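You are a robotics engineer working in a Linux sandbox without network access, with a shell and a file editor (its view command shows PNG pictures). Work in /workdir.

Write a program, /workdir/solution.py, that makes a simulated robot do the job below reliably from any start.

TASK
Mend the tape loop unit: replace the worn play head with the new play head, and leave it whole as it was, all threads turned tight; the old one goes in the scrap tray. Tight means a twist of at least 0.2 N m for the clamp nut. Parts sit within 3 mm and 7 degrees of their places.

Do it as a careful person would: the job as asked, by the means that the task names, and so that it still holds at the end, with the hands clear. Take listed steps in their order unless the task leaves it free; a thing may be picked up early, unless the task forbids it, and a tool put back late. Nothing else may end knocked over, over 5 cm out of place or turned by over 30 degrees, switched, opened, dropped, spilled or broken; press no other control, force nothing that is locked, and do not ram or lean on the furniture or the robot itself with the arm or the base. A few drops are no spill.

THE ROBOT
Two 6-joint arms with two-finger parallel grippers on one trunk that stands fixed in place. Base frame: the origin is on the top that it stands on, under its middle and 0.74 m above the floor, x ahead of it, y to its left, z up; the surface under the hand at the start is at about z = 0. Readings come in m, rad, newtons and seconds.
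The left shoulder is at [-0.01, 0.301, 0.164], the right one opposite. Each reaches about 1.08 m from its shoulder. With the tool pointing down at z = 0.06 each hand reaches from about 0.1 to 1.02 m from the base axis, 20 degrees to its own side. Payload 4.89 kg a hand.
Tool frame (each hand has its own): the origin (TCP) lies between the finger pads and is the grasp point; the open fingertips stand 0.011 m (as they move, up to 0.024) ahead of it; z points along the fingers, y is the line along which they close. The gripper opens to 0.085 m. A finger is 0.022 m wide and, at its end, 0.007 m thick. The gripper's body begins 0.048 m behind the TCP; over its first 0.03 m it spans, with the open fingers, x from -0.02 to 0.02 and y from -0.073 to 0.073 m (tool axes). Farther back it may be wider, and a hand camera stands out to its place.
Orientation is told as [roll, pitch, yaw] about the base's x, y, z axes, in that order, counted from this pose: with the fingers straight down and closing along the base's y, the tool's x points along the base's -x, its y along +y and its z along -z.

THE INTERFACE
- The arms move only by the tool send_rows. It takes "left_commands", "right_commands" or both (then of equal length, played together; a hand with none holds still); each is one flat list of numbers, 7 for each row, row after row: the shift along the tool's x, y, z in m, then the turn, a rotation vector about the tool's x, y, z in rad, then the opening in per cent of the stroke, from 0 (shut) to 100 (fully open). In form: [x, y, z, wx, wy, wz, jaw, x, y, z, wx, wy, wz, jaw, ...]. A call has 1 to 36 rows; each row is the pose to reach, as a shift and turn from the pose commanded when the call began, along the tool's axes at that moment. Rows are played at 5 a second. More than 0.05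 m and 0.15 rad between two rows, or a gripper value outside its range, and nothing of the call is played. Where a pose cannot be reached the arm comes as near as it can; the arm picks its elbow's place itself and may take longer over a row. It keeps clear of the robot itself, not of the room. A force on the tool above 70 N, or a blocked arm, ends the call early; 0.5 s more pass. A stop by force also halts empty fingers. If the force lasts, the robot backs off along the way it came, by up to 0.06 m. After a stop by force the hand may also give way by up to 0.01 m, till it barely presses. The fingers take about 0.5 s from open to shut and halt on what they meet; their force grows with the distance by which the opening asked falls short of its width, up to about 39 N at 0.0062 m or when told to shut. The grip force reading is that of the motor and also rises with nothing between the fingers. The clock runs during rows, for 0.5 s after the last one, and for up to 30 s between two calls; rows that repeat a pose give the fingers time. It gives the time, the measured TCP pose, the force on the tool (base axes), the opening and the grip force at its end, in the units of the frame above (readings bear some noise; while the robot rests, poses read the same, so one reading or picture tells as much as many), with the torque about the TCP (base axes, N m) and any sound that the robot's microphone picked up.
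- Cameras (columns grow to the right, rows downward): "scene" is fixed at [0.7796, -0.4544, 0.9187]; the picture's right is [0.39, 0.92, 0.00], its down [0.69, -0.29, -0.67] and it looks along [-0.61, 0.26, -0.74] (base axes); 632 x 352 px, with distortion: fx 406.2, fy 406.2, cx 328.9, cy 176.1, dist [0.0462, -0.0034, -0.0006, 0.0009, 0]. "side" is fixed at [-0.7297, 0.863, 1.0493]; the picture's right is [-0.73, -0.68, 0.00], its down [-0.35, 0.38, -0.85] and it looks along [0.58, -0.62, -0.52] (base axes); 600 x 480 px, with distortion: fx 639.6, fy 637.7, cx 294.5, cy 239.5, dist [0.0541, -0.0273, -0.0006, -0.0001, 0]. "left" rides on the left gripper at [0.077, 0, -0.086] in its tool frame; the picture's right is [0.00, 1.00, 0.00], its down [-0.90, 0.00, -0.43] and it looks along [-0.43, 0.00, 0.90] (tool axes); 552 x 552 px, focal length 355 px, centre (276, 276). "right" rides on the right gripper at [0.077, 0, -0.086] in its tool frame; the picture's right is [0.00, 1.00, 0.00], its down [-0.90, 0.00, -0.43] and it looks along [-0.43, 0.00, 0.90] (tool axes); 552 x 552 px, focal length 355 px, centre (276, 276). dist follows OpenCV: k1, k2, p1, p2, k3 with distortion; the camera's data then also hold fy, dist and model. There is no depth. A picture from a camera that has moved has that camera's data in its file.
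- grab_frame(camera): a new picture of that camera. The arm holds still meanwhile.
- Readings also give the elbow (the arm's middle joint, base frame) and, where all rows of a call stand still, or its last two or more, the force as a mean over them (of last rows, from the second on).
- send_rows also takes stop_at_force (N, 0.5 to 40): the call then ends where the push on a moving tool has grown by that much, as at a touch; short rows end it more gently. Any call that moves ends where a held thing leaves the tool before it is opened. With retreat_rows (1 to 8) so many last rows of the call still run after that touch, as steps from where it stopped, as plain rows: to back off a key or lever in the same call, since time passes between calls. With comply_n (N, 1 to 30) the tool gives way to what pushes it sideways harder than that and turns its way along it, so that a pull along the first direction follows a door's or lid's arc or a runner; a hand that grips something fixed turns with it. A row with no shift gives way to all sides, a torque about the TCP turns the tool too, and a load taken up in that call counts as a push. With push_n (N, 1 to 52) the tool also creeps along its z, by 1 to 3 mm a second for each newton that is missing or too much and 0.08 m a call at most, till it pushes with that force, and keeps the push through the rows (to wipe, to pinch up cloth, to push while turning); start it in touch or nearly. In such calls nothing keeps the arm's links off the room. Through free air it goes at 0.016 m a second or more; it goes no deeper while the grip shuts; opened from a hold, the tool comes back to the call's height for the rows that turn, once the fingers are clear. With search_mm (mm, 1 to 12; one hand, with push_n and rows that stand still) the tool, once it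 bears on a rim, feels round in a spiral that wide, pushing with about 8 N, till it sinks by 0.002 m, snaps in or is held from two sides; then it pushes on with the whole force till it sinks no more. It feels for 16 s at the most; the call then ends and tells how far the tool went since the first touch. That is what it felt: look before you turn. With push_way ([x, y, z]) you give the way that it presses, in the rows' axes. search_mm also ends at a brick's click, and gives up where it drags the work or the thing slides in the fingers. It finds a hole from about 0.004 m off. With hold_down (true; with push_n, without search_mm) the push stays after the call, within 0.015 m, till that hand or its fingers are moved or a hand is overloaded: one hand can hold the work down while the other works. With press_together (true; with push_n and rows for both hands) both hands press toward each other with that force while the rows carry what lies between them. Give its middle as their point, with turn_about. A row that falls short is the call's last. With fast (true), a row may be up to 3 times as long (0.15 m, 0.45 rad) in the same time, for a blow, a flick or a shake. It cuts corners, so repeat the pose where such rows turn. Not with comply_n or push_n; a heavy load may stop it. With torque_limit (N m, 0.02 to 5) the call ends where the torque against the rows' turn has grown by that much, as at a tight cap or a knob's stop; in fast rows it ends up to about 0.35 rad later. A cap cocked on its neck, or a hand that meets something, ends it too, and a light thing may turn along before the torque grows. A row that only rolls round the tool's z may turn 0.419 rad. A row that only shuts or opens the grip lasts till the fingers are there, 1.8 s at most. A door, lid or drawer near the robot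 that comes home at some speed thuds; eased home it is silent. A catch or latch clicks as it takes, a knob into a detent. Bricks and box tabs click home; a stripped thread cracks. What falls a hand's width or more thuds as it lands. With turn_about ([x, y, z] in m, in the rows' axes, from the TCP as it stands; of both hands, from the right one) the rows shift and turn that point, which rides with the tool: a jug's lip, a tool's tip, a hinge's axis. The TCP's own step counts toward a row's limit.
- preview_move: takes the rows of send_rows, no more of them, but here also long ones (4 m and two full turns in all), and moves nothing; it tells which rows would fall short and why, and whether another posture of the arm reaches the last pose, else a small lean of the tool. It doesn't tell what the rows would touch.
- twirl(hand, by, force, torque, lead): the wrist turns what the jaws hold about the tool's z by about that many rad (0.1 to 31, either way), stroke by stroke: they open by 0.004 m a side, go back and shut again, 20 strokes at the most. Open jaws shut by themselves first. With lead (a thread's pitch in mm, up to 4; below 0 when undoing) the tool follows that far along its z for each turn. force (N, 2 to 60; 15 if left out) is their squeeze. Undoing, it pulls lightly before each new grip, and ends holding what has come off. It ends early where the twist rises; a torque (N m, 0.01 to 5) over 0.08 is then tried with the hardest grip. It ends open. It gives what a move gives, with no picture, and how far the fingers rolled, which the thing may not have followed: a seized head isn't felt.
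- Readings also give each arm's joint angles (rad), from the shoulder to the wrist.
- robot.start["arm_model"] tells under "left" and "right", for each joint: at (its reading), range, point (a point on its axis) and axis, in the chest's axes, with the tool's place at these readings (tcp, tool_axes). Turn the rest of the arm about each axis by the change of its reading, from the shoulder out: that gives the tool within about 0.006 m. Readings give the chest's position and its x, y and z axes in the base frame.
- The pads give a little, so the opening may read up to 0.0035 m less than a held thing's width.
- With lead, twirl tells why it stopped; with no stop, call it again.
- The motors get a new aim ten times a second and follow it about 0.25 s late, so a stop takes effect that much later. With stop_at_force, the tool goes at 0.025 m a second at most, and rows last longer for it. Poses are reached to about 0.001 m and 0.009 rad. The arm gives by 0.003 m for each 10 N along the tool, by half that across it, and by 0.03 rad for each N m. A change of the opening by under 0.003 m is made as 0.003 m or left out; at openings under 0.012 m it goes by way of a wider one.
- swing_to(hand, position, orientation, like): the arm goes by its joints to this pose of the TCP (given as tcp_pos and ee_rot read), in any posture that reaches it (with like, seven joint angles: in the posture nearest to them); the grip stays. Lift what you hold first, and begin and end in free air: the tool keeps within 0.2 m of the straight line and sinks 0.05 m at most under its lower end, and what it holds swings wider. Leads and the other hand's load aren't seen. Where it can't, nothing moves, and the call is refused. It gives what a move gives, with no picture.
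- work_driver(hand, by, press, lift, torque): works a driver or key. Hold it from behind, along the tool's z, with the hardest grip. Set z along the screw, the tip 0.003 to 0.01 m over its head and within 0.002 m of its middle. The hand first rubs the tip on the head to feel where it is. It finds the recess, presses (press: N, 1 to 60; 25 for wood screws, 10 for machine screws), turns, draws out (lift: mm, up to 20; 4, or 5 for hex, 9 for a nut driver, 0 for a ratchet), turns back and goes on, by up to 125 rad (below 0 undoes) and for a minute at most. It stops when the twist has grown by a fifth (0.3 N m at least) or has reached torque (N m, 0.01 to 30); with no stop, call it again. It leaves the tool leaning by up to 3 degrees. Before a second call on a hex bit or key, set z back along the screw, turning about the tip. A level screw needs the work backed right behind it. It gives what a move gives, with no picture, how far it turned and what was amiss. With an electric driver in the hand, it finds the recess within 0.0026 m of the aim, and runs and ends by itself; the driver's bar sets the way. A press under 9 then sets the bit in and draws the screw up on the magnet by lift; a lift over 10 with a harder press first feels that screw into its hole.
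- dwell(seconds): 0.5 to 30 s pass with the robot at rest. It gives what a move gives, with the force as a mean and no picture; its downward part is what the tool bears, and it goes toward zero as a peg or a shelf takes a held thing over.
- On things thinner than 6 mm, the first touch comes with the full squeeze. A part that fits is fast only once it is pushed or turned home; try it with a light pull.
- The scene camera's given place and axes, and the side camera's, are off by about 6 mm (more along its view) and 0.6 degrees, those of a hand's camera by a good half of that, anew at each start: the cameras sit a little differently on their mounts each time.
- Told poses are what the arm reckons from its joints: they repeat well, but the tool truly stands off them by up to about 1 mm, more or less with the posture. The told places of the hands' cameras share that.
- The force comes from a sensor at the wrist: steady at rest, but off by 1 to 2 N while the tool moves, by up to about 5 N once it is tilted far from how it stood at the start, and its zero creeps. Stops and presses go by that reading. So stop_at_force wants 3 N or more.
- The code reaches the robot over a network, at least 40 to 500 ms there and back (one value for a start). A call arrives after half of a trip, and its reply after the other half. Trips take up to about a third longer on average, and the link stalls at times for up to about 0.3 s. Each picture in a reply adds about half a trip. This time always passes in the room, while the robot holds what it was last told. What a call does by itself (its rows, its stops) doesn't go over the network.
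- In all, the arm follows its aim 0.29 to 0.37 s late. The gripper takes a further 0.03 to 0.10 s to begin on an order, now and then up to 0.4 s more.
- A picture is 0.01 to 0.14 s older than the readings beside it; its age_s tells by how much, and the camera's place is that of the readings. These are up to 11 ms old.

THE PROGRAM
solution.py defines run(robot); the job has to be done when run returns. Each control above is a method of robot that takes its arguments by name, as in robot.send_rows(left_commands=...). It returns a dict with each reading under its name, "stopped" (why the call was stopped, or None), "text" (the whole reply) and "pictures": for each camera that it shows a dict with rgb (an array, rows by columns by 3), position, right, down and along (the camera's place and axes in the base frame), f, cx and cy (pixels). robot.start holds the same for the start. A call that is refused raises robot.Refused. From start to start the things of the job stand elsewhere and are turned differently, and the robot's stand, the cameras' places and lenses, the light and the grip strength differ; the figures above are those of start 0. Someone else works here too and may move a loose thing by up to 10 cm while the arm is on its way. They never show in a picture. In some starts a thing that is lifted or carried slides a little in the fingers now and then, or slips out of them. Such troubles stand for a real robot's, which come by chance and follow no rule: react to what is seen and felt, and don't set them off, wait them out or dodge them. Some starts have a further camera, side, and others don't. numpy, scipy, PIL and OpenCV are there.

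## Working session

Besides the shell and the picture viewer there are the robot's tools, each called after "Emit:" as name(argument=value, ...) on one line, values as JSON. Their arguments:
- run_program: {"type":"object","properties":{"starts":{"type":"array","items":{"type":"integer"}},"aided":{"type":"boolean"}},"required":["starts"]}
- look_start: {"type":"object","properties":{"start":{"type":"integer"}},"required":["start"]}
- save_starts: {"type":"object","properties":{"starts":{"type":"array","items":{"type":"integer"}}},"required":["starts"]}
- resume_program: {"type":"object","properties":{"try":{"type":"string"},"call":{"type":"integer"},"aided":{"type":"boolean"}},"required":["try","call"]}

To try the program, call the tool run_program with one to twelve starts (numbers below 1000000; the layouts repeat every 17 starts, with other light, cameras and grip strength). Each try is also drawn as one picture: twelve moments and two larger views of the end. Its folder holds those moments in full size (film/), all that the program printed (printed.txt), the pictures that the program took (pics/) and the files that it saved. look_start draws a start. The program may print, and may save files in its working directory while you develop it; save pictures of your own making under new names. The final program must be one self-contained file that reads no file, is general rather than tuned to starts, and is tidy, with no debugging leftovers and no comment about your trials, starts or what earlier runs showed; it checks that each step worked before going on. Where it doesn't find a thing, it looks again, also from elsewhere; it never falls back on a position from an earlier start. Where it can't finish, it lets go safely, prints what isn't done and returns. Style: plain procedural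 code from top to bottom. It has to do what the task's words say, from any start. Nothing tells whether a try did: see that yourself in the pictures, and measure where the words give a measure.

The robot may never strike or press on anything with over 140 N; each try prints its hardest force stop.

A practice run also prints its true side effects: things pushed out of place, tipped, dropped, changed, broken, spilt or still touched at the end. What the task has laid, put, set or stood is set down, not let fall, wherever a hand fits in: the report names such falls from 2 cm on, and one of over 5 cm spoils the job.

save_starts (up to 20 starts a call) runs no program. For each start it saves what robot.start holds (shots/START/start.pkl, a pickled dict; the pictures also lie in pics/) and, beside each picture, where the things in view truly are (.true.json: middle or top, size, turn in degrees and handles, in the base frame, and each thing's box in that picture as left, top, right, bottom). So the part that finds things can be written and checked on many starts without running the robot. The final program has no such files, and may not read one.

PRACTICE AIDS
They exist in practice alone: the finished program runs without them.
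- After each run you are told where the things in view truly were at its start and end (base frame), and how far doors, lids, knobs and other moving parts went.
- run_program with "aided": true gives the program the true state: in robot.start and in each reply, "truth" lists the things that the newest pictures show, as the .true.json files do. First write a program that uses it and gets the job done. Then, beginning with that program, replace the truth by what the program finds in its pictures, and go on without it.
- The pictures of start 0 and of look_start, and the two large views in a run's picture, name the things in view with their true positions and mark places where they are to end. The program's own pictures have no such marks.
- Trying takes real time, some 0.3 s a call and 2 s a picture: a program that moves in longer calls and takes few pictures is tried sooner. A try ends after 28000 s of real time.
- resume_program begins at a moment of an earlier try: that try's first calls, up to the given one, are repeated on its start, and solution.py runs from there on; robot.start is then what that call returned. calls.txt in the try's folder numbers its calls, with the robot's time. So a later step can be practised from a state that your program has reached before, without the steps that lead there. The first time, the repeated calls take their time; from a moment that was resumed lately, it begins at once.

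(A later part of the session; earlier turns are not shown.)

```bash
cd /workdir; sed -n 520,1050p dev/sol.py
```

```text
    """
    astray = known is None and name in SEATS
    shapes, levels = [shape_of(name)], [0.0]
    if astray:
        shapes = [shape for shape in EDGES if shape.startswith(kind_of(name))]
        span = np.arange(-radius, radius, 0.005)
        floors = roof(centre + lattice(span, span, [0]), 0, SEATS)
        # The unit has too many edges of its own for a wide search on it.
        levels = [level for level in LEVELS if np.any(np.abs(floors - level) < 0.001) and min(level, radius) < 0.05]
    elif known is not None:
        known = known @ np.linalg.inv(LIES.get(shapes[0], frame()))
        levels = [known[2, 3]]
    twins = [pose for other, pose in state['things'].items() if other != name and kind_of(other) == kind_of(name)]
    found = [(0.0, shapes[0], frame())]
    for shape, level in product(shapes, levels):
        edges = with_kind(EDGES[shape], DULL) if name == 'worn head' else EDGES[shape]
        if level > 0.05 and name != 'bar':
            edges = with_kind(edges, EITHER)
        size = np.hypot(edges[:, 0], edges[:, 1]).max()
        cell = float(np.clip(size / 45, 0.001, 0.006))
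        period = PERIODS.get(shape, PI)
        if 'nut' in name:
            yaws = [0.0]
        elif known is not None:
            yaws = yaw_of(known) + np.arange(-0.3, 0.3, 1.8 * cell / size)
        elif name in ('unit', 'leaflet'):
            yaws = np.arange(-0.8, 0.8, 1.8 * cell / size) - PI / 2
        else:
            yaws = np.arange(0, period, 1.8 * cell / size)
        starts = [start for start in search(views, edges, np.r_[centre[:2], level], radius, cell, yaws)
                  if all(gap(start, twin) > 0.015 for twin in twins)]
        slack = np.array([0.004, 0.004, 0.0003, 0.001, 0.001, 0.001 if 'nut' in name else 0.08])
        for start in starts + [known] * (known is not None):
            if astray and not borne(apply(start, 0.6 * edges[:, :3]), start[2, 3]):
                continue
            pose, quality = fit(views, edges, start, slack, (3, 2, 2) if size < 0.03 else (10, 5, 3, 2, 2))
            if astray and 'cover ' not in shape:
                quality *= tinted(views, EDGES[shape], pose, name)
            quality += 0.03 * (start is known)
            yaw = yaw_of(pose)
            if 'head on' in shape:
                # A head that has toppled lies with its top away from where it stood.
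                yaw += PI * ((pose[:3, 3] - state['stood']) @ pose[:3, 0] < 0) * astray
            elif name in state['things']:
                before = yaw_of(state['things'][name])
                yaw = before if 'nut' in name else before + wrap(yaw - before, period)
            found.append((quality, shape, frame([*pose[:2, 3], start[2, 3]], yaw) @ LIES.get(shape, frame())))
    return max(found, key=lambda match: match[0])


def note(name, views, centre, radius, known=None, least=0.5):
    """Look for a thing in these views and, if it is there, remember its place."""
    if not views:
        return False
    quality, shape, pose = find(name, views, centre, radius, known)
    if quality > least:
        state['things'][name], state['shapes'][name] = pose, shape
    return quality > least


def map_table(views):
    """Mark the bare wood that hangs together with the table round the unit."""
    points = lattice(*TABLE, [0]).reshape(len(TABLE[0]), len(TABLE[1]), 3)
    tones, seen = [], []
    for view in views:
        pixels = project(view, points)
        tones.append(sample(view['tone'], pixels))
        seen.append(visible(view, pixels))
    tones, seen = np.array(tones), np.array(seen)
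    away = np.linalg.norm(points - where('unit')[:3, 3], axis=-1)
    state['wood'] = np.median(tones[seen & (away < 0.35) & (roof(points, 0.03) == 0)], axis=0)
    bare = np.zeros(away.shape, bool)
    for tone, shown in zip(tones - state['wood'], seen):
        light = tone[..., 0].astype(np.float32)
        even = cv2.morphologyEx(light, cv2.MORPH_GRADIENT, np.ones((3, 3))) < 0.25
        bare |= shown & even & (light > -0.7) & (np.abs(tone[..., 1:]) < [0.2, 0.12]).all(-1)
    bare = cv2.erode((bare & (roof(points, 0) == 0)).astype(np.uint8), np.ones((5, 5)), borderValue=0)
    labels = cv2.connectedComponents(bare)[1]
    state['bare'] = np.isin(labels, labels[(bare > 0) & (away < 0.25)])


# ---------------------------------------------------------------- moving the hand

DOWN = np.diag([-1.0, 1.0, -1.0, 1.0])
UP = np.array([0, 0, 1.0, 0, 0])
STROKE = 0.085
LEANS = (0, 0.35, 0.6, 0.87, 0.79, 0.96, -0.35, -0.62)
ARM_FOOT = np.array([0.06, 0.42])
TABLE = (np.arange(0.08, 0.7, 0.005), np.arange(-0.5, 0.66, 0.005))
TURN_ROOM = "left joints allow a turn about the tool's z of"


def hand_pose(hand):
    return frame(hand[:3], hand[3], hand[4]) @ DOWN


def hand_of(pose, near_yaw=0.0):
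    yaw, back = yaw_of(pose), -pose[:3, 2]
    lean = np.arctan2(back[0] * np.cos(yaw) + back[1] * np.sin(yaw), back[2])
    return np.r_[pose[:3, 3], near_yaw + wrap(yaw - near_yaw), lean]


def reading(name):
    return np.array(state['reply'][state['side'] + '_' + name], float)


def measured():
    roll, pitch, yaw = reading('ee_rot')
    return frame(reading('tcp_pos'), yaw, pitch, roll) @ DOWN


def here():
    joints = reading('joint angles')
    return hand_of(state['aim'], joints[-1] - joints[0])


def use(side):
    state['side'] = side
    state['aim'], state['opening'] = measured(), min(STROKE, float(reading('grip_width')))


def rows_for(hands):
    rows, turn = [], np.array([0, 0, 0, 1.0])
    for hand in hands:
        step = between(state['aim'], hand_pose(hand))
        quaternion = Rotation.from_matrix(step[:3, :3]).as_quat()
        turn = quaternion if quaternion @ turn > 0 else -quaternion
        sine = np.linalg.norm(turn[:3]) + 1e-12
        rows += [*step[:3, 3], *(2 * np.arctan2(sine, turn[3]) * turn[:3] / sine),
                 100 * state['opening'] / STROKE]
    return {state['side'] + '_commands': [float(value) for value in rows]}


def line(goals, step, turn=0.13, start=None):
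    hands, last = [], here() if start is None else start
    for goal in goals:
        change = goal - last
        count = int(max(np.linalg.norm(change[:3]) / step, np.linalg.norm(change[3:]) / turn)) + 1
        hands += [last + change * (i + 1) / count for i in range(count)]
        last = goal
    return hands


def reachable(hands):
    picks = np.unique(np.linspace(0, len(hands) - 1, 36).round().astype(int))
    try:
        answer = state['robot'].preview_move(**rows_for([hands[i] for i in picks]))
    except state['robot'].Refused:
        return False
    return 'every row' in answer['text']


def check_hold():
    name, offset = state['held']
    loose = name not in state['seated']
    if reading('grip_width') < 0.005 or (loose and reading('grasp_force') < 3):
        state['held'] = None
        if loose:
            state['things'][name], state['shapes'][name] = measured() @ offset, 'tilted'
            state['stood'] = where(name)[:3, 3]
            state['lost'].add(name)
            state['strayed'].add(name)
        raise Mishap(f'the {name} slipped out of the fingers')


def play(hands, **options):
    """Play rows; tell whether a touch or a torque that was asked for ended them."""
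    for first in range(0, len(hands), 36):
        part = hands[first:first + 36]
        reply = state['reply'] = state['robot'].send_rows(**rows_for(part), **options)
        state['snapped'] |= 'snap' in reply['text']
        short = any('out of reach' in key for key in reply)
        freed = reply['stopped'] or short or 'push_n' in options
        state['aim'] = measured() if freed else hand_pose(part[-1])
        if state['held']:
            check_hold()
        if reply['stopped'] and options:
            return True
        if reply['stopped'] or short:
            raise Mishap(f"a move ended early: {reply['stopped'] or 'out of reach'}")
    return False


def move(*goals, step=0.03, turn=0.13, **options):
    return play(line(goals, step, turn), **options)


def settle():
    """In free air, draw the aim toward the measured pose, so that small errors don't add up."""
    error = to_twist(between(state['aim'], measured()))
    large = np.linalg.norm(error[:3]) > 0.0015 or np.linalg.norm(error[3:]) > 0.015
    state['aim'] = state['aim'] @ to_pose(error * (1.0 if large else 0.4))


def set_opening(opening):
    state['opening'] = opening
    play([here()])


def look():
    picture = state['robot'].grab_frame(camera='left')['pictures']['left']
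    view = dict(make_view(picture, float(reading('grip_width'))), hand=here())
    if state['held']:
        hide(view, apply(measured(), load_points()), 16)
    return view


def load_points():
    """Points on the held part, in the tool's frame, with some room for it to slide."""
    name, offset = state['held']
    points = apply(offset, body_of(name, 0.012 if shape_of(name) == 'tilted' else 0.0))
    return np.vstack([points, points + [0, 0, 0.75 * half_of(name)[2]]])


def hull(opening):
    """Points on the fingers, the gripper, the camera and the wrist, in the tool's frame."""
    return np.vstack([filled(0.011, opening / 2 + 0.008, [0.024]), filled(0.011, opening / 2 + 0.012, [0]),
                      filled(0.014, opening / 2 + 0.033, [-0.017]), filled(0.02, opening / 4 + 0.052, [-0.048]),
                      filled(0.02, 0.07, [-0.075]), filled(0.04, 0.04, [-0.078]),
                      filled(0.022, 0.025, [-0.068], 0.078), filled(0.05, 0.05, [-0.15]),
                      lattice([-0.09, 0, 0.09], [-0.09, 0, 0.09], [-0.21])])


def wrist_offset(hand):
    """Where the wrist is, seen from above, from the arm's foot."""
    return hand[:2] + 0.242 * np.sin(hand[4]) * heading(hand[3])[:2] - ARM_FOOT


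def arm_bearing(hand):
    """The direction in which the arm points, with the hand at this pose."""
    reach = wrist_offset(hand)
    return np.arctan2(reach[1], reach[0]) + np.arcsin(min(1.0, 0.134 / np.linalg.norm(reach)))


def wrist_underside(hand):
    """Points under the joints between the forearm and the wrist."""
    pose, arm = hand_pose(hand), frame(yaw=arm_bearing(hand))
    outward = np.cross(pose[:3, 2], arm[:3, 1])
    arm[:3, 3] = pose[:3, 3] - 0.242 * pose[:3, 2] - 0.1 * outward / np.linalg.norm(outward)
    return apply(arm, lattice([-0.03, 0, 0.03], np.arange(-0.05, 0.19, 0.025), [-0.06]))


def headroom(hands, opening, margin, part=None, clutter=0.0):
    """How far the hand, at each of these poses, is above the table and what stands on it.

    The fingers may reach round `part`. Where the table isn't bare, it counts as `clutter` high.
    """
    local = np.vstack([hull(opening), load_points()]) if state['held'] else hull(opening)
    points = np.array([apply(hand_pose(hand), local) for hand in hands])
    tops = np.maximum(roof(points, margin, [part]), clutter * ~on_wood(points))
    if part:
        tops = np.maximum(tops, top_of(part, points, 0) * (local[:, 2] < -0.04))
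    wrists = np.array([wrist_underside(hand) for hand in hands])
    return np.minimum((points[..., 2] - tops).min(1), (wrists[..., 2] - roof(wrists, margin)).min(1))


def clear_heights(hands, clutter=0.0):
    """The least heights at which the hand may travel. A load is carried low, and so more slowly."""
    opening, margin = (float(reading('grip_width')), 0.011) if state['held'] else (STROKE, 0.022)
    return np.array(hands)[:, 2] - headroom(hands, opening, margin, clutter=clutter) + margin


def route(goal, then=()):
    """Rows to a goal that keep low but clear of everything, or None if the arm can't follow any."""
    start = here()
    step = 0.012 if state['held'] else 0.04
    routes = []
    for via in [None, (0.27, 0.0), (0.27, 0.15), (0.3, 0.3), (0.4, 0.42), (0.35, 0.48)]:
        middle = (start + goal) / 2
        if via:
            middle[:2] = via
        hands = np.array([start] + line([middle, goal], step))
        # The arm can't bring its wrist close to its own foot.
        offsets = np.array([wrist_offset(hand) for hand in hands])
        radii, ramp = np.linalg.norm(offsets, axis=1), 0.02 * np.arange(len(hands))
        wanted = np.minimum(0.28, np.minimum(radii[0] + ramp, radii[-1] + ramp[::-1]))
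        hands[:, :2] += offsets * np.maximum(wanted / radii - 1, 0)[:, None]
        clear = clear_heights(hands, 0.018)
        if state['held']:
            hands[1:-1, 2] = min(start[2], goal[2])
        heights = np.max([hands[:, 2], clear, np.r_[clear[1:], 0], np.r_[0, clear[:-1]]], 0)
        hands[:, 2] = np.minimum(np.maximum.accumulate(heights), np.maximum.accumulate(heights[::-1])[::-1])
        length = np.linalg.norm(np.diff(hands[:, :3], axis=0), axis=1).sum()
        routes.append((length + 3 * hands[:, 2].max() + 6 * hands[:, 2].mean() * bool(state['held']), hands))
    for _, hands in sorted(routes, key=lambda entry: entry[0])[:3]:
        rows = line([*hands, goal], 1.2 * step, 0.14)
        if reachable(rows + list(then)):
            return rows
    return None


def windings(goal):
    """The goal with each count of whole wrist turns that the joint may allow, the nearest first."""
    if np.linalg.norm(wrist_offset(goal)) < 0.17:
        return []
    pan = -arm_bearing(goal)
    yaws = [yaw for yaw in wrap(goal[3]) + np.array([-2 * PI, 0, 2 * PI]) if abs(yaw + pan) < 3.1]
    return [np.r_[goal[:3], yaw, goal[4]] for yaw in sorted(yaws, key=lambda yaw: abs(yaw + pan))]


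def travel(goal, onward=()):
    """Go to a goal from which the hand can go on by these shifts; tell whether there was a way."""
    for wound in windings(goal):
        rows = route(wound, [wound + shift for shift in onward])
        if rows:
            if not state['held']:
                state['opening'] = STROKE
            play(rows)
            settle()
            return True
    return False


def hover(goal, least):
    """The pose over a goal, at least so much higher, where hand and load are clear of everything."""
    return goal + UP * max(least, clear_heights([goal])[0] - goal[2])


def rise(step=0.01):
    move(hover(here(), 0.0), step=step)
    settle()


def line_up(goal):
    over = np.r_[goal[:2], here()[2], goal[3:]]
    move(over, over, step=0.015)
    settle()


def push(force, rows, **options):
    """Press along the fingers, then ease off again."""
    play([here()] * rows, push_n=force, **options)
    move(here() + 0.0003 * max(0.0, reading('force')[2] - 1.5) * UP)
    state['aim'] = measured()


def view_from(target, distance, yaw, lean):
    """The pose of the hand at which its camera looks at a point."""
    hand = np.array([0, 0, 0, yaw, lean], float)
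    hand[:3] = target - apply(hand_pose(hand), CAMERA + distance * CAMERA_AXIS)
    return hand


CAMERA = np.array([0.077, 0, -0.086])
CAMERA_AXIS = np.array([-0.4307, 0, 0.9025])


# ---------------------------------------------------------------- looking round

SURVEY = np.array([[0.55, 0.35, 0.42, 0, 0.3], [0.36, 0.33, 0.42, 0, 0.2],
                   [0.3, 0.0, 0.42, 0, 0.15], [0.27, -0.22, 0.36, 0, 0.15]])
SECOND_SURVEY = np.array([[0.33, -0.25, 0.42, -0.6, 0.05], [0.36, 0.05, 0.42, -0.8, 0.05],
                          [0.42, 0.3, 0.42, 0.5, 0.1], [0.42, 0.5, 0.42, 0.6, 0.35]])
WORKPLACE = np.array([0.35, 0.08, 0])


def park_right_arm():
    use('right')
    start = here()
    move(np.r_[start[:2], 0.5, 0, 0], np.array([0.3, -0.25, 0.6, 0.3, 0]),
         np.array([0, -0.235, 0.6, 1.2, 0]), step=0.045)
    use('left')


def survey(stations):
    """Pictures of the whole table, taken from above all that stands on it."""
    views = []
    if not state['held']:
        state['opening'] = STROKE
    for station in stations:
        start = here()
        rows = line([np.r_[start[:2], max(start[2], station[2]), start[3:]], station], 0.045)
        if reachable(rows):
            play(rows)
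            settle()
            views.append(look())
        elif travel(station):
            views.append(look())
    return views


def look_at(target, distance, turns=(0.0,)):
    """Pictures of a point from the arm's side of it, at these turns from the arm's line."""
    bearing = np.arctan2(*(target[:2] - ARM_FOOT)[::-1])
    views = []
    for turn in turns:
        for lean in (0.2, 0.5, 0.8):
            station = view_from(target, distance, max(bearing, -0.6) + turn, lean)
            if travel(hover(station, 0.0)):
                views.append(look())
                break
    return views


def look_round_unit():
    """Close pictures of the unit from its four sides."""
    unit, views = where('unit'), []
    for turn, along in ((PI, 0.03), (PI / 2, 0), (0, -0.03), (-PI / 2, 0)):
        station = view_from(apply(unit, np.array([along, 0, 0.085])), 0.25, yaw_of(unit) + turn, 0.1)
        if travel(station):
            views.append(look())
    return views


def keep_for_comparing(views):
    return [dict(view, places=places()) for view in views]


def record_unit():
    state['near pictures'] = keep_for_comparing(look_round_unit())
    state['far pictures'] = keep_for_comparing(survey(SURVEY[::-1]))


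def compare(name, last):
    """Find a part by what has changed since the pictures that were kept; tell whether that is sure."""
    views, votes = [], []
    for old in state['near pictures'] + state['far pictures']:
        if travel(old['hand']):
            views.append(look())
            votes.append(changes(views[-1], old, name))
    if not views:
        return False
    pose, quality = fit_outline(name, views, votes, last, 0.2)
    if quality < 0.8:
        far_pose, far_quality = fit_outline(name, views, votes, WORKPLACE, 0.5)
        if far_quality > 1:
            pose, quality = far_pose, far_quality
    home = SEATS[name] @ frame([0, 0, THREAD * ('nut' in name)])
    middle, seat = middle_of(name, pose), where('unit') @ home
    if quality > 1:
        at_home = np.linalg.norm((middle - middle_of(name, seat)) * [1, 1, 0.5]) < 0.006
    else:
        away, edges = gap(seat, frame(last)), with_kind(EDGES[kind_of(name)], EITHER)
        at_home = (away < 0.03 and quality < 0.4) or (away < 0.06 and fit(views, edges, seat, LOOSE)[1] > 0.4)
    if at_home:
        state['seated'][name], state['shapes'][name] = home, kind_of(name)
        del state['things'][name]
        state['strayed'].discard(name)
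        return True
    if quality < 0.4:
        return False
    if 'nut' in name:
        pose = pose @ frame(yaw=-np.arctan2(pose[2, 0], pose[2, 1]))
    state['things'][name], state['shapes'][name] = pose, 'tilted'
    close = look_at(middle, 0.22, (0, 0.9, -0.9))
    return note(name, close, middle, 0.015 + 0.35 * half_of(name)[0], least=0.52) or quality > 1


def hunt(name):
    """Find a thing that isn't where it was thought to be: near by first, then everywhere."""
    before = state['things'].get(name, frame(WORKPLACE))
    last = before[:3, 3] * [1, 1, 0]
    found = False
    if name == 'unit':
        found = note(name, look_round_unit(), last, 0.13)
    elif name in state['things']:
        if shape_of(name) != 'tilted' and before[2, 3] < 0.07:
            found = note(name, look_at(last, 0.25, (0, 0.7)), last, 0.13, least=0.55)
        found = (found or (name in SEATS and compare(name, last))
                 or note(name, look_at(last, 0.3, (-0.6, 0.3)), last, 0.2))
    found = found or any(note(name, survey(stations), WORKPLACE, 0.5) for stations in (SURVEY, SECOND_SURVEY))
    if not found and state['things'].get(name, before) is before:
        raise Trouble(f'the {name} is nowhere to be seen')
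    state['lost'].discard(name)
    if name == 'unit' and gap(where(name), before) > 0.03:
        hunt(name)


def calibrate(views):
    """Fit the unit, with its cover on, and the camera's mount to each other."""
    edges = np.vstack([EDGES['unit'], placed(EDGES['cover'], SEATS['cover'])])
    slack = np.array([0.01, 0.01, 0.0005, 0.001, 0.001, 0.05])
    mount_slack = np.array([0.003, 0.003, 0.005, 0.006, 0.006, 0.006])
    state['mount'] = np.eye(4)
    unit, quality = fit(views, edges, where('unit'), slack, (12, 8, 5, 3, 2, 2), mount_slack)
    state['things']['unit'] = frame([*unit[:2, 3], 0], yaw_of(unit))
    return quality > 0.55


def take_stock():
    """Find the things on the table."""
    views = []
    for stations in (SURVEY, SECOND_SURVEY):
        views += survey(stations)
        if (note('unit', views, WORKPLACE, 0.45, least=0.15) and calibrate(views)
                and note('leaflet', views, WORKPLACE, 0.45, least=0.35)):
            break
    else:
        raise Mishap('the unit or its leaflet is not to be seen')
    close = look_round_unit()
    if len(close) < 2 or not calibrate(close):
        raise Mishap('the unit was not where it had been')
    map_table(views)
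    note('tray', views, WORKPLACE, 0.5)
    if note('pad', views, WORKPLACE, 0.5):
        state['stood'] = where('pad')[:3, 3]
        if not note('new head', views, state['stood'], 0.15):
            state['things']['new head'] = where('pad')
    if 'tray' not in state['things']:
        hunt('tray')
    hunt('new head')
    state['near pictures'], state['far pictures'] = keep_for_comparing(close), keep_for_comparing(views)


def confirm(name):
    """Measure a thing anew from where the hand is; tell whether it is still in its place."""
    known = where(name)
    if shape_of(name) not in EDGES:
        return True
    radius = 0.008 if known[2, 3] > 0.05 else 0.11
    if note(name, [look()], known[:3, 3], radius, known, least=0.45) and gap(known, where(name)) < 0.015:
        return True
    state['lost'].add(name)
    return False


def check_load():
    """Over the unit, see that it is still in its place or, if the cover hides it, how far that has slid down."""
    name, offset = state['held']
    view = look()
    if name == 'cover':
        view['free'][5:-5, 5:-5] = 1
        offsets = [frame([0, 0, slide]) @ offset for slide in np.arange(0, 0.04, 0.001)]
        scores = [fit([view], with_kind(EDGES[name], EITHER), measured() @ slid, FIXED, (2,))[1] for slid in offsets]
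        state['held'] = name, offsets[np.argmax(scores - 0.005 * np.arange(len(scores)))]
    elif fit([view], EDGES['unit'], where('unit'), FIXED, (2, 2))[1] < 0.3:
        state['lost'].add('unit')
        raise Mishap('the unit was not where it had been')


# ---------------------------------------------------------------- taking and laying down
```

```bash
cd /workdir; sed -n 1050,1600p dev/sol.py
```

```text
# ---------------------------------------------------------------- taking and laying down

def upright_grips(name):
    """Grips from straight above, as poses of the hand in the part's frame, the handiest first."""
    if shape_of(name) != kind_of(name):
        return []
    turns = np.arange(8) * PI / 4 if 'nut' in name else (0, PI)
    grips = [hand_pose([0, 0, GRIP[kind_of(name)], turn, 0]) for turn in turns]
    return sorted(grips, key=lambda grip: abs(wrap(yaw_of(where(name) @ grip) + 0.7)))


def hand_with_tips_at(place, yaw, lean):
    return np.r_[place + 0.024 * (np.sin(lean) * heading(yaw) + [0, 0, np.cos(lean)]), yaw, lean]


def ways_to_rest(name, grip):
    """How a part in this grip can be set down, as cost and pose, the best first.

    Taken at a slant and set down at the opposite slant, a part makes a quarter turn; the cost is
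    the count of those that it would still need. A part whose pose is vague had best lie flat.
    """
    half, ways = half_of(name), []
    for roll, pitch in ((0, 0), (PI / 2, 0), (-PI / 2, 0), (0, PI / 2), (0, -PI / 2), (PI, 0)):
        pose = tipped(name, roll, pitch)
        lean = hand_of(pose @ grip)[4]
        if abs((pose @ grip)[2, 1]) < 0.75 and -0.85 < lean < 1.0:
            turns = 0 if roll == pitch == 0 else 2 if roll == PI or (roll and half[0] > 0.036) else 1
            cost = 100 * middle_of(name, pose)[2] if shape_of(name) == 'tilted' else turns
            ways.append((cost + 0.01 * abs(lean), pose))
    return sorted(ways, key=lambda way: way[0])


def grip_axes(name, slant=0.75):
    """The axes of a part along which the fingers could close as it lies."""
    return np.flatnonzero((half_of(name) < 0.036) & (np.abs(where(name)[2, :3]) < slant))


def on_edge(name):
    """Whether the bar or the shield stands on its long edge on the table, which no grip can mend."""
    pose = where(name)
    return name in ('bar', 'shield') and abs(pose[2, 1]) > 0.9 and middle_of(name, pose)[2] < 0.02


def awkward_grips(name):
    """Grips that only serve to move a part or turn it over, the most useful first."""
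    pose, half = where(name), half_of(name)
    tall, grips = np.abs(pose[2, :3]) @ half, []
    for axis in grip_axes(name, 0.5 if name == 'cover' else 0.75):
        across = np.arctan2(-pose[0, axis], pose[1, axis])
        long = np.abs(heading(across) @ pose[:3, :3]) @ half
        # Slanted fingertips must overlap the part, and clear the table after its quarter turn too.
        inset = max(-0.007 if tall < 0.0075 else -0.003, 0.005 - long, (long - 0.02) * (long < 0.04))
        shifts = np.array([0, 0.5, -0.5, 0.85, -0.85]) * long if long > 0.04 else (0, 0.007, -0.007)
        skews = (0, 0.35, -0.35, 0.6, -0.6) if half.max() < 0.02 else (0,)
        needed = 0.015 if tall > 0.02 else 0.012 if 'nut' in name and axis < 2 and tall > 0.012 else 0.004
        for shift, skew, lean, turn in product(shifts, skews, LEANS, (0, PI)):
            if shift and long < 0.04 and abs(lean) > 0.5:
                continue
            yaw = across + turn + skew
            tips = middle_of(name, pose) + 1.3 * inset * np.sin(lean) * heading(yaw)
            top = top_of(name, tips[None] + shift * heading(across) * (long > 0.04), 0.003)[0]
            tips += shift * heading(across + skew)
            tips[2] = top - (tall if tall > 0.04 and abs(lean) > 0.6 else 0.02)
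            hand = hand_with_tips_at(tips, yaw, lean)
            opening = opening_for(name, between(pose, hand_pose(hand)))
            lift = max(0.0, 0.002 - headroom([hand], opening, 0.004, name)[0])
            overlap = top - tips[2] - lift + 0.011 * abs(np.sin(lean))
            grip = between(pose, hand_pose(hand + lift * UP))
            ways = ways_to_rest(name, grip)
            if ways and overlap > needed:
                cost = round(ways[0][0]) + 0.3 * (abs(skew) + abs(pose[2, axis])) + 0.1 * bool(shift) + abs(shift)
                grips.append((cost + 0.01 * LEANS.index(lean) + 0.5 * max(0.0, 1 - overlap / 0.009), grip))
    return [grip for _, grip in sorted(grips, key=lambda entry: entry[0])]


def width_in(name, grip):
    widths = 2 * np.abs(grip[:3, 1]) * half_of(name)
    return np.hypot(*widths[:2]) + widths[2] if 'nut' in name else widths.sum()


def opening_for(name, grip):
    spare = 0.03 if name == 'cover' else 0.008 if 'head' in name and name in state['seated'] else 0.016
    return min(width_in(name, grip) + spare, STROKE)


def go_over(name, grips):
    """Bring the open hand over the first of these grips that has room and is in reach."""
    for grip in grips:
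        goal = hand_of(where(name) @ grip)
        if name in state['seated'] or headroom([goal], opening_for(name, grip), 0.004, name)[0] > -0.001:
            over = hover(goal, 0.05)
            if travel(over, [goal - over]):
                return grip
    return None


def drag_clear(name):
    """Press the shut fingers on a part and drag it to where a grip has room; tell whether that could be done."""
    pose = where(name)
    body = apply(pose, body_of(name))
    foot, reach = max(0.0, body[:, 2].min()), half_of(name)[0] * pose[:3, 0] * (half_of(name)[0] > 0.036)
    spots = [middle_of(name, pose) + share * reach for share in (0, 0.55, -0.55, 0.85, -0.85)[:1 + 4 * reach.any()]]
    yaws = [np.arctan2(-pose[0, axis], pose[1, axis]) + turn for axis in grip_axes(name) for turn in (0, PI)]
    grips = np.array([hand_with_tips_at(np.r_[spot[:2], foot + 0.003], yaw, 0) for spot in spots for yaw in yaws])
    opening = opening_for(name, between(pose, hand_pose(grips[0])))

    def cost(shift):
        swept, length = body + np.linspace(0.1, 1, 16)[:, None, None] * shift[:3], np.linalg.norm(shift)
        blocked = np.max(np.mean(roof(swept, -0.002, [name]) > foot + 0.005, 1))
        cramped = [headroom(grips + shift, opening, margin, name).max() < 0 for margin in (0.005, 0.012, 0.025)]
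        floor = on_wood(swept[-1]) if foot < 0.008 else roof(swept[-1], 0, [name]) > foot - 0.012
        inward = max(0.0, 0.3 - np.linalg.norm(spots[0][:2] + shift[:2] - ARM_FOOT))
        lengthwise = abs(shift[:3] @ pose[:3, 0]) / length * on_edge(name)
        return 20 * blocked + np.dot(cramped, [4, 2, 1]) - 4 * floor.mean() + 30 * inward + 8 * (length + lengthwise)

    ways = yaw_of(where('unit')) + np.arange(16) * PI / 8
    shifts = [np.r_[distance * heading(way), 0, 0] for distance in (0.03, 0.06, 0.1, 0.16, 0.24) for way in ways]
    for shift, lean, turn, spot in product(sorted(shifts, key=cost)[:8], (0, 0.35, 0.6), range(12), spots):
        tips = np.r_[spot[:2], top_of(name, spot[None], 0.003)[0] + 0.011 * np.sin(lean)]
        goal = hand_with_tips_at(tips, yaw_of(pose) + turn * PI / 6, lean)
        if headroom(line([goal + shift], 0.01, start=goal) + [goal], 0, 0.004, name).min() < -0.002:
            continue
        over = hover(goal, 0.04)
        sink = goal - over - 0.02 * UP
        if travel(over, [sink, sink + shift]):
            set_opening(0.0)
            if move(here() + sink, step=0.003, stop_at_force=4):
                play([here()] * 3 + line([here() + shift], 0.008), push_n=5, push_way=(-measured()[2, :3]).tolist())
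            rise()
            state['things'][name] = frame(shift[:3]) @ pose
            state['lost'].add(name)
            state['wedged'].discard(name)
            return True
    return False


def gap_height(name):
    """How far the dark gap in a standing head's round face is above its foot, or None if it can't be seen."""
    pose, heights = where(name), np.arange(0.007, 0.023, 0.0002)
    for turn in (0, 0.5, -0.5):
        if travel(hover(view_from(middle_of(name, pose), 0.17, yaw_of(pose) + PI + turn, 0.35), 0.0)):
            view = look()
            if note(name, [view], pose[:3, 3], 0.005, pose):
                face = apply(where(name), lattice([-0.0108], np.arange(-0.004, 0.004, 0.0004), heights))
                light = sample(view['tone'], project(view, face))[:, 0].reshape(-1, len(heights))
                dark = max((light[:-6] + light[6:]) / 2 - light[3:-3], key=np.sum)
                return np.average(heights, weights=np.clip(dark - 0.3 * dark.max(), 1e-9, 0.3 * dark.max() + 1e-9))
    return None


def lies_upside_down(name, grip):
    """From over a part that has strayed, find out whether it has landed the wrong way up."""
    if name == 'new head':
        height = gap_height(name)
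        return height is not None and height < 0.015
    if kind_of(name) not in ('nut', 'shield'):
        return False
    goal, opening = hand_of(where(name) @ grip, here()[3]), opening_for(name, grip)
    state['opening'] = 0.0 if name == 'shield' else opening
    line_up(goal)
    if name == 'shield':
        # The shut fingers sink into its open side.
        wrong = not move(goal + 0.0025 * UP, step=0.003, stop_at_force=3)
    else:
        # The fingertips pass round its narrow boss, whereas they halt at its rim or ride up over it.
        move(goal + 0.008 * UP, step=0.005, stop_at_force=6)
        before = reading('force')[2]
        set_opening(0.018)
        wrong = reading('grip_width') < 0.02 and reading('force')[2] < before + 3
        set_opening(opening)
    rise()
    return wrong


def approach(name):
    """Bring the hand over an upright grip on a part; if there is none, move or turn the part first."""
    unseen = frame([9, 9, 0])
    for _ in range(16):
        for missing in ('unit', 'tray', name):
            if missing in state['lost']:
                hunt(missing)
        landmark = 'unit' if name in state['seated'] else name
        grip = go_over(name, upright_grips(name))
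        upright = grip is not None
        if not upright and landmark == name:
            if (on_edge(name) or name in state['wedged']) and drag_clear(name):
                continue
            grip = go_over(name, awkward_grips(name))
            if grip is None and drag_clear(name):
                continue
        known = where(landmark)
        if grip is None:
            break
        if gap(known, unseen) > 0.004 and not confirm(landmark):
            unseen = known
        elif upright and landmark in state['strayed']:
            if lies_upside_down(name, grip):
                state['things'][name], state['shapes'][name] = where(name) @ tipped(name, PI), None
            else:
                state['strayed'].discard(name)
        elif upright or name == 'worn head':
            return grip
        else:
            take(name, grip)
            lay_down()
    raise Trouble(f'the hand cannot get at the {name}')


def grasp(name, grip):
    """From over a part, come down and shut the fingers on it."""
    pose, half, opening = where(name), half_of(name), opening_for(name, grip)
    goal, vague = hand_of(pose @ grip, here()[3]), shape_of(name) == 'tilted'
    doubtful = 'unit' if name in state['seated'] else name
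    state['opening'] = opening
    line_up(goal)
    if move(goal, step=0.005, stop_at_force=6) and measured()[2, 3] > goal[2] + (0.012 if vague else 0.003):
        state['lost'].add(doubtful)
        raise Mishap(f'the fingers met something on their way to the {name}')
    set_opening(0.0)
    width = reading('grip_width')
    axis = np.argmax(np.abs(grip[:3, 1]) - 120 * vague * np.abs(2 * half - width))
    leeway = 0.003 if shape_of(name) == kind_of(name) else 0.006
    fitting = 2 * half[axis] - leeway < width < width_in(name, grip) + leeway
    if width < 0.005 or not (vague or fitting):
        set_opening(opening)
        state['lost'].add(doubtful)
        raise Mishap(f'the fingers did not close on the {name}')
    # The fingers square the part to themselves and centre it between them.
    across = grip[axis, :3] * np.copysign(1, grip[axis, 1])
    turn = np.cross(across, [0, 1, 0]) / np.sinc(np.arccos(min(1.0, across[1])) / PI)
    offset = to_pose(np.r_[apply(np.linalg.inv(measured()), middle_of(name, pose)) * [1, 0, 1], turn])
    offset[:3, :3] = offset[:3, :3] @ grip[:3, :3].T
    state['held'] = name, offset @ frame(half * [0, 0, -1])
    state['things'].pop(name, None)
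    if 'nut' in name and axis == 2:
        state['shapes'][name] = None


def release(pose):
    """Open the fingers, note where the part is and draw back."""
    name = state['held'][0]
    state['held'] = None
    spare = 0.03 if name == 'cover' else 0.008 if pose is None else 0.014
    set_opening(min(STROKE, float(reading('grip_width')) + spare))
    if pose is not None:
        state['things'][name] = pose
    rise(0.015)


def take(name, grip):
    """From over a part, grasp it, free it and lift it clear."""
    pose, vague = where(name), shape_of(name) == 'tilted'
    if vague:
        state['wedged'].add(name)
    grasp(name, grip)
    if 'nut' in name and name in state['seated']:
        unscrew((state['seated'][name][2, 3] - SEATS[name][2, 3]) / PITCH)
        state['held'] = name, between(measured(), frame(measured()[:3, 3] - [0, 0, GRIP['nut']]))
    elif name != 'cover' and not vague:
        # A hard squeeze flings a small part that slips, so hold no harder than carrying needs.
        set_opening(float(reading('grip_width')) - 0.002)
    if name in state['seated']:
        move(here() + 0.012 * UP, step=0.002)
        del state['seated'][name]
    elif vague and move(here() + 0.025 * UP, step=0.003, stop_at_force=12):
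        release(pose)
        state['lost'].add(name)
        raise Mishap(f'the {name} was caught on something')
    rise(0.006)
    state['wedged'].discard(name)


def free_spots(poses, grips):
    """Where the held part may be laid on bare wood, turned like one of these poses, with room for these grips."""
    name = state['held'][0]
    spots = lattice(TABLE[0][::3], TABLE[1][::3], [0])[state['bare'][::3, ::3].ravel()]
    spots = spots[np.linalg.norm(spots[:, :2] - ARM_FOOT, axis=1) > 0.26]
    others = [other for other in places() if other not in ('new head', 'tray')]
    start = apply(where('unit'), np.array([-0.2, 0.1, 0]))
    choices = []
    for rank, pose in enumerate(poses):
        foot = spots[:, None] + apply(pose, body_of(name))
        good = (on_wood(foot) & (roof(foot, 0.015) == 0)).all(1)
        hand = np.vstack([apply(pose @ grip, hull(opening_for(name, grip))) for grip in grips]) + spots[good, None]
        tops = roof(hand, 0.012)
        good[good] = ((tops == 0) | (hand[..., 2] > tops + 0.012)).all(1)
        foot, tall = foot[good], min(foot[0, :, 2].max(), 0.065)
        crowded = [roof(foot, 0.025) > 0, roof(foot, 0.03 + tall / 2, others) > 0, roof(foot, 0.03 + tall, others) > 0]
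        if 'head' in name or pose[2, 2] < 0.9:
            crowded += [roof(foot, 0.06) > 0.04, roof(foot, 0.09) > 0.04]
        distances = np.linalg.norm(spots[good] - start, axis=1) - 0.2 * (name == 'cover')
        wrists = spots[good, None, :2] + [wrist_offset(hand_of(pose @ grip)) for grip in grips]
        inward = np.maximum(0, 0.32 - np.linalg.norm(wrists, axis=2).min(1))
        costs = np.abs(distances) + 2 * inward + 0.2 * np.sum(np.any(crowded, 2), 0) + 0.005 * rank
        choices += [(cost, rank, spot) for cost, spot in zip(costs, spots[good])]
    picked = []
    for _, rank, spot in sorted(choices, key=lambda choice: choice[0]):
        if len(picked) < 25 and all(rank != other or np.linalg.norm(spot - taken) > 0.06 for other, taken in picked):
            picked.append((rank, spot))
    return [frame(spot) @ poses[rank] for rank, spot in picked]


def held_grip():
    return np.linalg.inv(state['held'][1])


def bring_over(pose, least):
    goal = hand_of(pose @ held_grip())
    over, wrist = hover(goal, least), wrist_underside(goal)
    return np.all(wrist[:, 2] > roof(wrist, 0.01) + 0.01) and travel(over, [goal - over])


def lower_onto(pose):
    """From over its place, lower the held part till it touches; tell whether it stands there."""
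    name = state['held'][0]
    goal = hand_of(pose @ held_grip(), here()[3])
    line_up(goal)
    touched = move(goal - 0.025 * UP, step=0.003, stop_at_force=4)
    leeway = 0.04 if name == 'cover' or shape_of(name) == 'tilted' else 0.014
    return touched and measured()[2, 3] < goal[2] + leeway


def round_nut(name, pose):
    """A place on the unit, with a nut turned so that the wrist is at ease."""
    return where('unit') @ pose @ frame(yaw=(PI / 2 - yaw_of(held_grip())) * ('nut' in name))


def lay_down():
    """Set the held part on a free place, as near upright as the grip allows, where it can be taken up again."""
    name, grip = state['held'][0], held_grip()
    turns_left, rest = ways_to_rest(name, grip)[0]
    upright, sure = rest[2, 2] > 0.9, shape_of(name) != 'tilted'
    yaws = np.array([0, -1, 1, -2, 2, 4, -3, 3]) * PI / 4 - yaw_of(rest @ grip)
    next_grip = hand_of(rest @ grip) * [0, 0, 0, 1, 0] + GRIP[kind_of(name)] * UP
    if not upright:
        toward = np.arctan2(rest[1, 2], rest[0, 2]) if round(turns_left) == 1 else next_grip[3]
        next_grip = hand_with_tips_at(middle_of(name, rest), toward, 0.87)
    poses = [round_nut(name, PARKING[name])] if name in PARKING and grip[2, 2] < -0.99 and sure else []
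    for on_table in (False, True):
        if on_table:
            poses = free_spots([frame(yaw=yaw) @ rest for yaw in yaws], [grip, between(rest, hand_pose(next_grip))])
        for pose in poses:
            if bring_over(pose, 0.012):
                if lower_onto(pose):
                    release(pose)
                    state['stood'] = pose[:3, 3] - pose[:3, 2]
                    if not sure or 'head' in name:
                        state['lost'].add(name)
                    state['shapes'][name] = kind_of(name) if upright else None
                    return
                rise()
    raise Trouble(f'there is no free place for the {name}')


def empty_hand():
    """Let go of what is held, in its seat or on a free place, and lift the hand clear."""
    if state['held'] and state['held'][0] in state['seated']:
        release(None)
    rise()
    if state['held']:
        lay_down()


def retry(step, *arguments, tries=6):
    """Do a step; after a mishap, get the hand free and empty and do it again."""
    last = None
    for _ in range(tries):
        try:
            if last:
                empty_hand()
            return step(*arguments)
        except Mishap as mishap:
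            print(f'Trying again, as {mishap}.')
            last = mishap
    raise Trouble(f'{last}, time after time')


# ---------------------------------------------------------------- the steps of the job

def turn_nut(angle, rate=0.4, **options):
    """Turn the hand about the stud, clockwise from above, and follow the thread."""
    return move(here() - angle * np.array([0, 0, PITCH / (2 * PI), 1, 0]), turn=rate, **options)


def wind_back(way, opening=0.0):
    """Open, turn the hand as far as it goes against this way of turning, and shut again."""
    room = state['reply'][TURN_ROOM][1 if way > 0 else 0] + 0.15 * way
    state['opening'] = 0.036
    play([here()] + line([here() - [0, 0, 0, room, 0]], 1, 0.4))
    set_opening(opening)


def unscrew(turns):
    """Undo a nut that has been undone by so many turns, till a light pull lifts it."""
    while turns < 13:
        if turns > 4.5:
            start, before = here(), reading('force')[2]
            move(start + 0.003 * UP)
            if reading('force')[2] > before - 3.5:
                return
            move(start)
        wind_back(-1, 0.0228 if turns > 2 else 0.0)
        stroke = state['reply'][TURN_ROOM][1] + 0.15
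        turn_nut(stroke)
        turns -= stroke / (2 * PI)
    raise Trouble('a nut does not come undone')


def screw_on():
    turned = 0.0
    for _ in range(15):
        wind_back(1)
        start, stroke = here()[3], state['reply'][TURN_ROOM][0] - 0.15
        rate = 0.4 if turned + stroke < 5.2 * 2 * PI else 0.15
        stopped = turn_nut(stroke, rate, torque_limit=0.12)
        turned += start - here()[3]
        if stopped and tighten():
            return
    raise Trouble('a nut does not come tight')


def tighten():
    """Turn on in small steps till the twist is well over what is asked."""
    if state['reply'][TURN_ROOM][0] < 1.5:
        wind_back(1)
    twist = 0.0
    for _ in range(12):
        turn_nut(0.1)
        twist = max(twist, reading('ft_torque')[2])
        if twist > 0.29:
            break
    return twist > 0.25


def remove(name):
    """Take a part off the unit. One that has fallen out of reach waits till the others are off."""
    if name in state['seated'] or name in state['lost'] | state['strayed']:
        try:
            grip = approach(name)
        except Trouble:
            if name in state['strayed'] and name != 'cover' and 'shield' in state['seated'] and not state['held']:
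                return
            raise
        if where(name)[2, 3] > 0.02:
            take(name, grip)
            lay_down()


def scrap_worn_head():
    name = 'worn head'
    take(name, approach(name))
    tray, rest = where('tray'), ways_to_rest(name, held_grip())[0][1]
    for quarter in sorted(np.arange(4) * PI / 2, key=lambda yaw: abs(wrap(yaw_of(tray) + yaw + 0.4))):
        place = frame([0, 0, TRAY_FLOOR], quarter - yaw_of(rest @ held_grip())) @ rest
        if bring_over(tray @ place, 0.07):
            if not confirm('tray'):
                raise Mishap('the tray was not where it had been')
            if not lower_onto(where('tray') @ place):
                raise Mishap('the worn head did not reach the floor of the tray')
            release(where('tray') @ place)
            return
    raise Trouble('the tray is out of reach')


def fit_in(name):
    """Bring a part to its seat and feel it in; it is still held afterwards."""
    take(name, approach(name))
    seat = round_nut(name, SEATS[name] @ frame([0, 0, THREAD * ('nut' in name)]))
    if not bring_over(seat, 0.015):
        raise Mishap(f'the seat of the {name} is out of reach')
    check_load()
    goal = hand_of(seat @ held_grip(), here()[3])
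    line_up(goal)
    touched = move(goal - 0.007 * UP, step=0.003, stop_at_force=4)
    if measured()[2, 3] > goal[2] + 0.0028:
        push(6, 3, search_mm=4)
    if not touched or measured()[2, 3] > goal[2] + 0.0065:
        state['lost'].add('unit')
        raise Mishap(f'the {name} did not go into its seat')
    state['seated'][name], state['snapped'] = SEATS[name], False


def press_cover():
    set_opening(0.0)
    top = apply(where('unit'), np.array([0, 0, 0.137 + 0.024]))
    move(np.r_[top[:2], here()[2:]])
    move(np.r_[top, here()[3:]] - 0.005 * UP, step=0.003, stop_at_force=4)
    for force in (25, 38, 50):
        if not state['snapped']:
            push(force, 12)
    rise()
    if not state['snapped']:
        raise Mishap('the cover did not snap home')


def refit(name):
    fit_in(name)
    if 'nut' in name:
        screw_on()
    elif name != 'cover':
        push(12, 6)
    release(None)
    set_opening(STROKE)
    if not confirm('unit'):
        hunt('unit')
    if name == 'cover':
        press_cover()


def let_go():
    """Set down whatever is held and lift the hand clear."""
    try:
        empty_hand()
    except (Trouble, Mishap):
        if state['held']:
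            move(here() * (1 - UP), step=0.004, stop_at_force=4)
            release(None)
    travel(SURVEY[1])


def run(robot):
    state.update(robot=robot, reply=robot.start, mount=np.eye(4), wood=np.zeros(3), held=None,
                 bare=np.zeros((1, 1), bool), snapped=False, stood=np.zeros(3), random=np.random.default_rng(0),
                 things={}, shapes={}, lost=set(), strayed=set(), wedged=set(),
                 seated={name: seat for name, seat in SEATS.items() if name != 'new head'})
    state['near pictures'], state['far pictures'] = [], []
    inner = ['left nut', 'right nut', 'bar', 'shield']
    steps = [('move the right arm aside', park_right_arm), ('find the things', take_stock),
             ('stand the new head up', approach, 'new head')]
    steps += [('take off the cover', remove, 'cover'), ('look at the open unit', record_unit)]
    steps += [(f'{verb} the {name}', remove, name) for verb in ('take off', 'secure') for name in inner]
    steps += [('look at the heads', record_unit), ('put the worn head in the scrap tray', scrap_worn_head)]
    steps += [(f'fit the {name}', refit, name) for name in ['new head', *inner[::-1], 'cover']]
    try:
        while steps:
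            retry(*steps[0][1:])
            steps.pop(0)
    except (Trouble, robot.Refused) as trouble:
        print(f'Stopped, as {trouble}. Not done: ' + '; '.join(step[0] for step in steps) + '.')
    try:
        let_go()
    except (Trouble, Mishap, robot.Refused) as trouble:
        print(f'The hand could not be drawn back, as {trouble}.')
```

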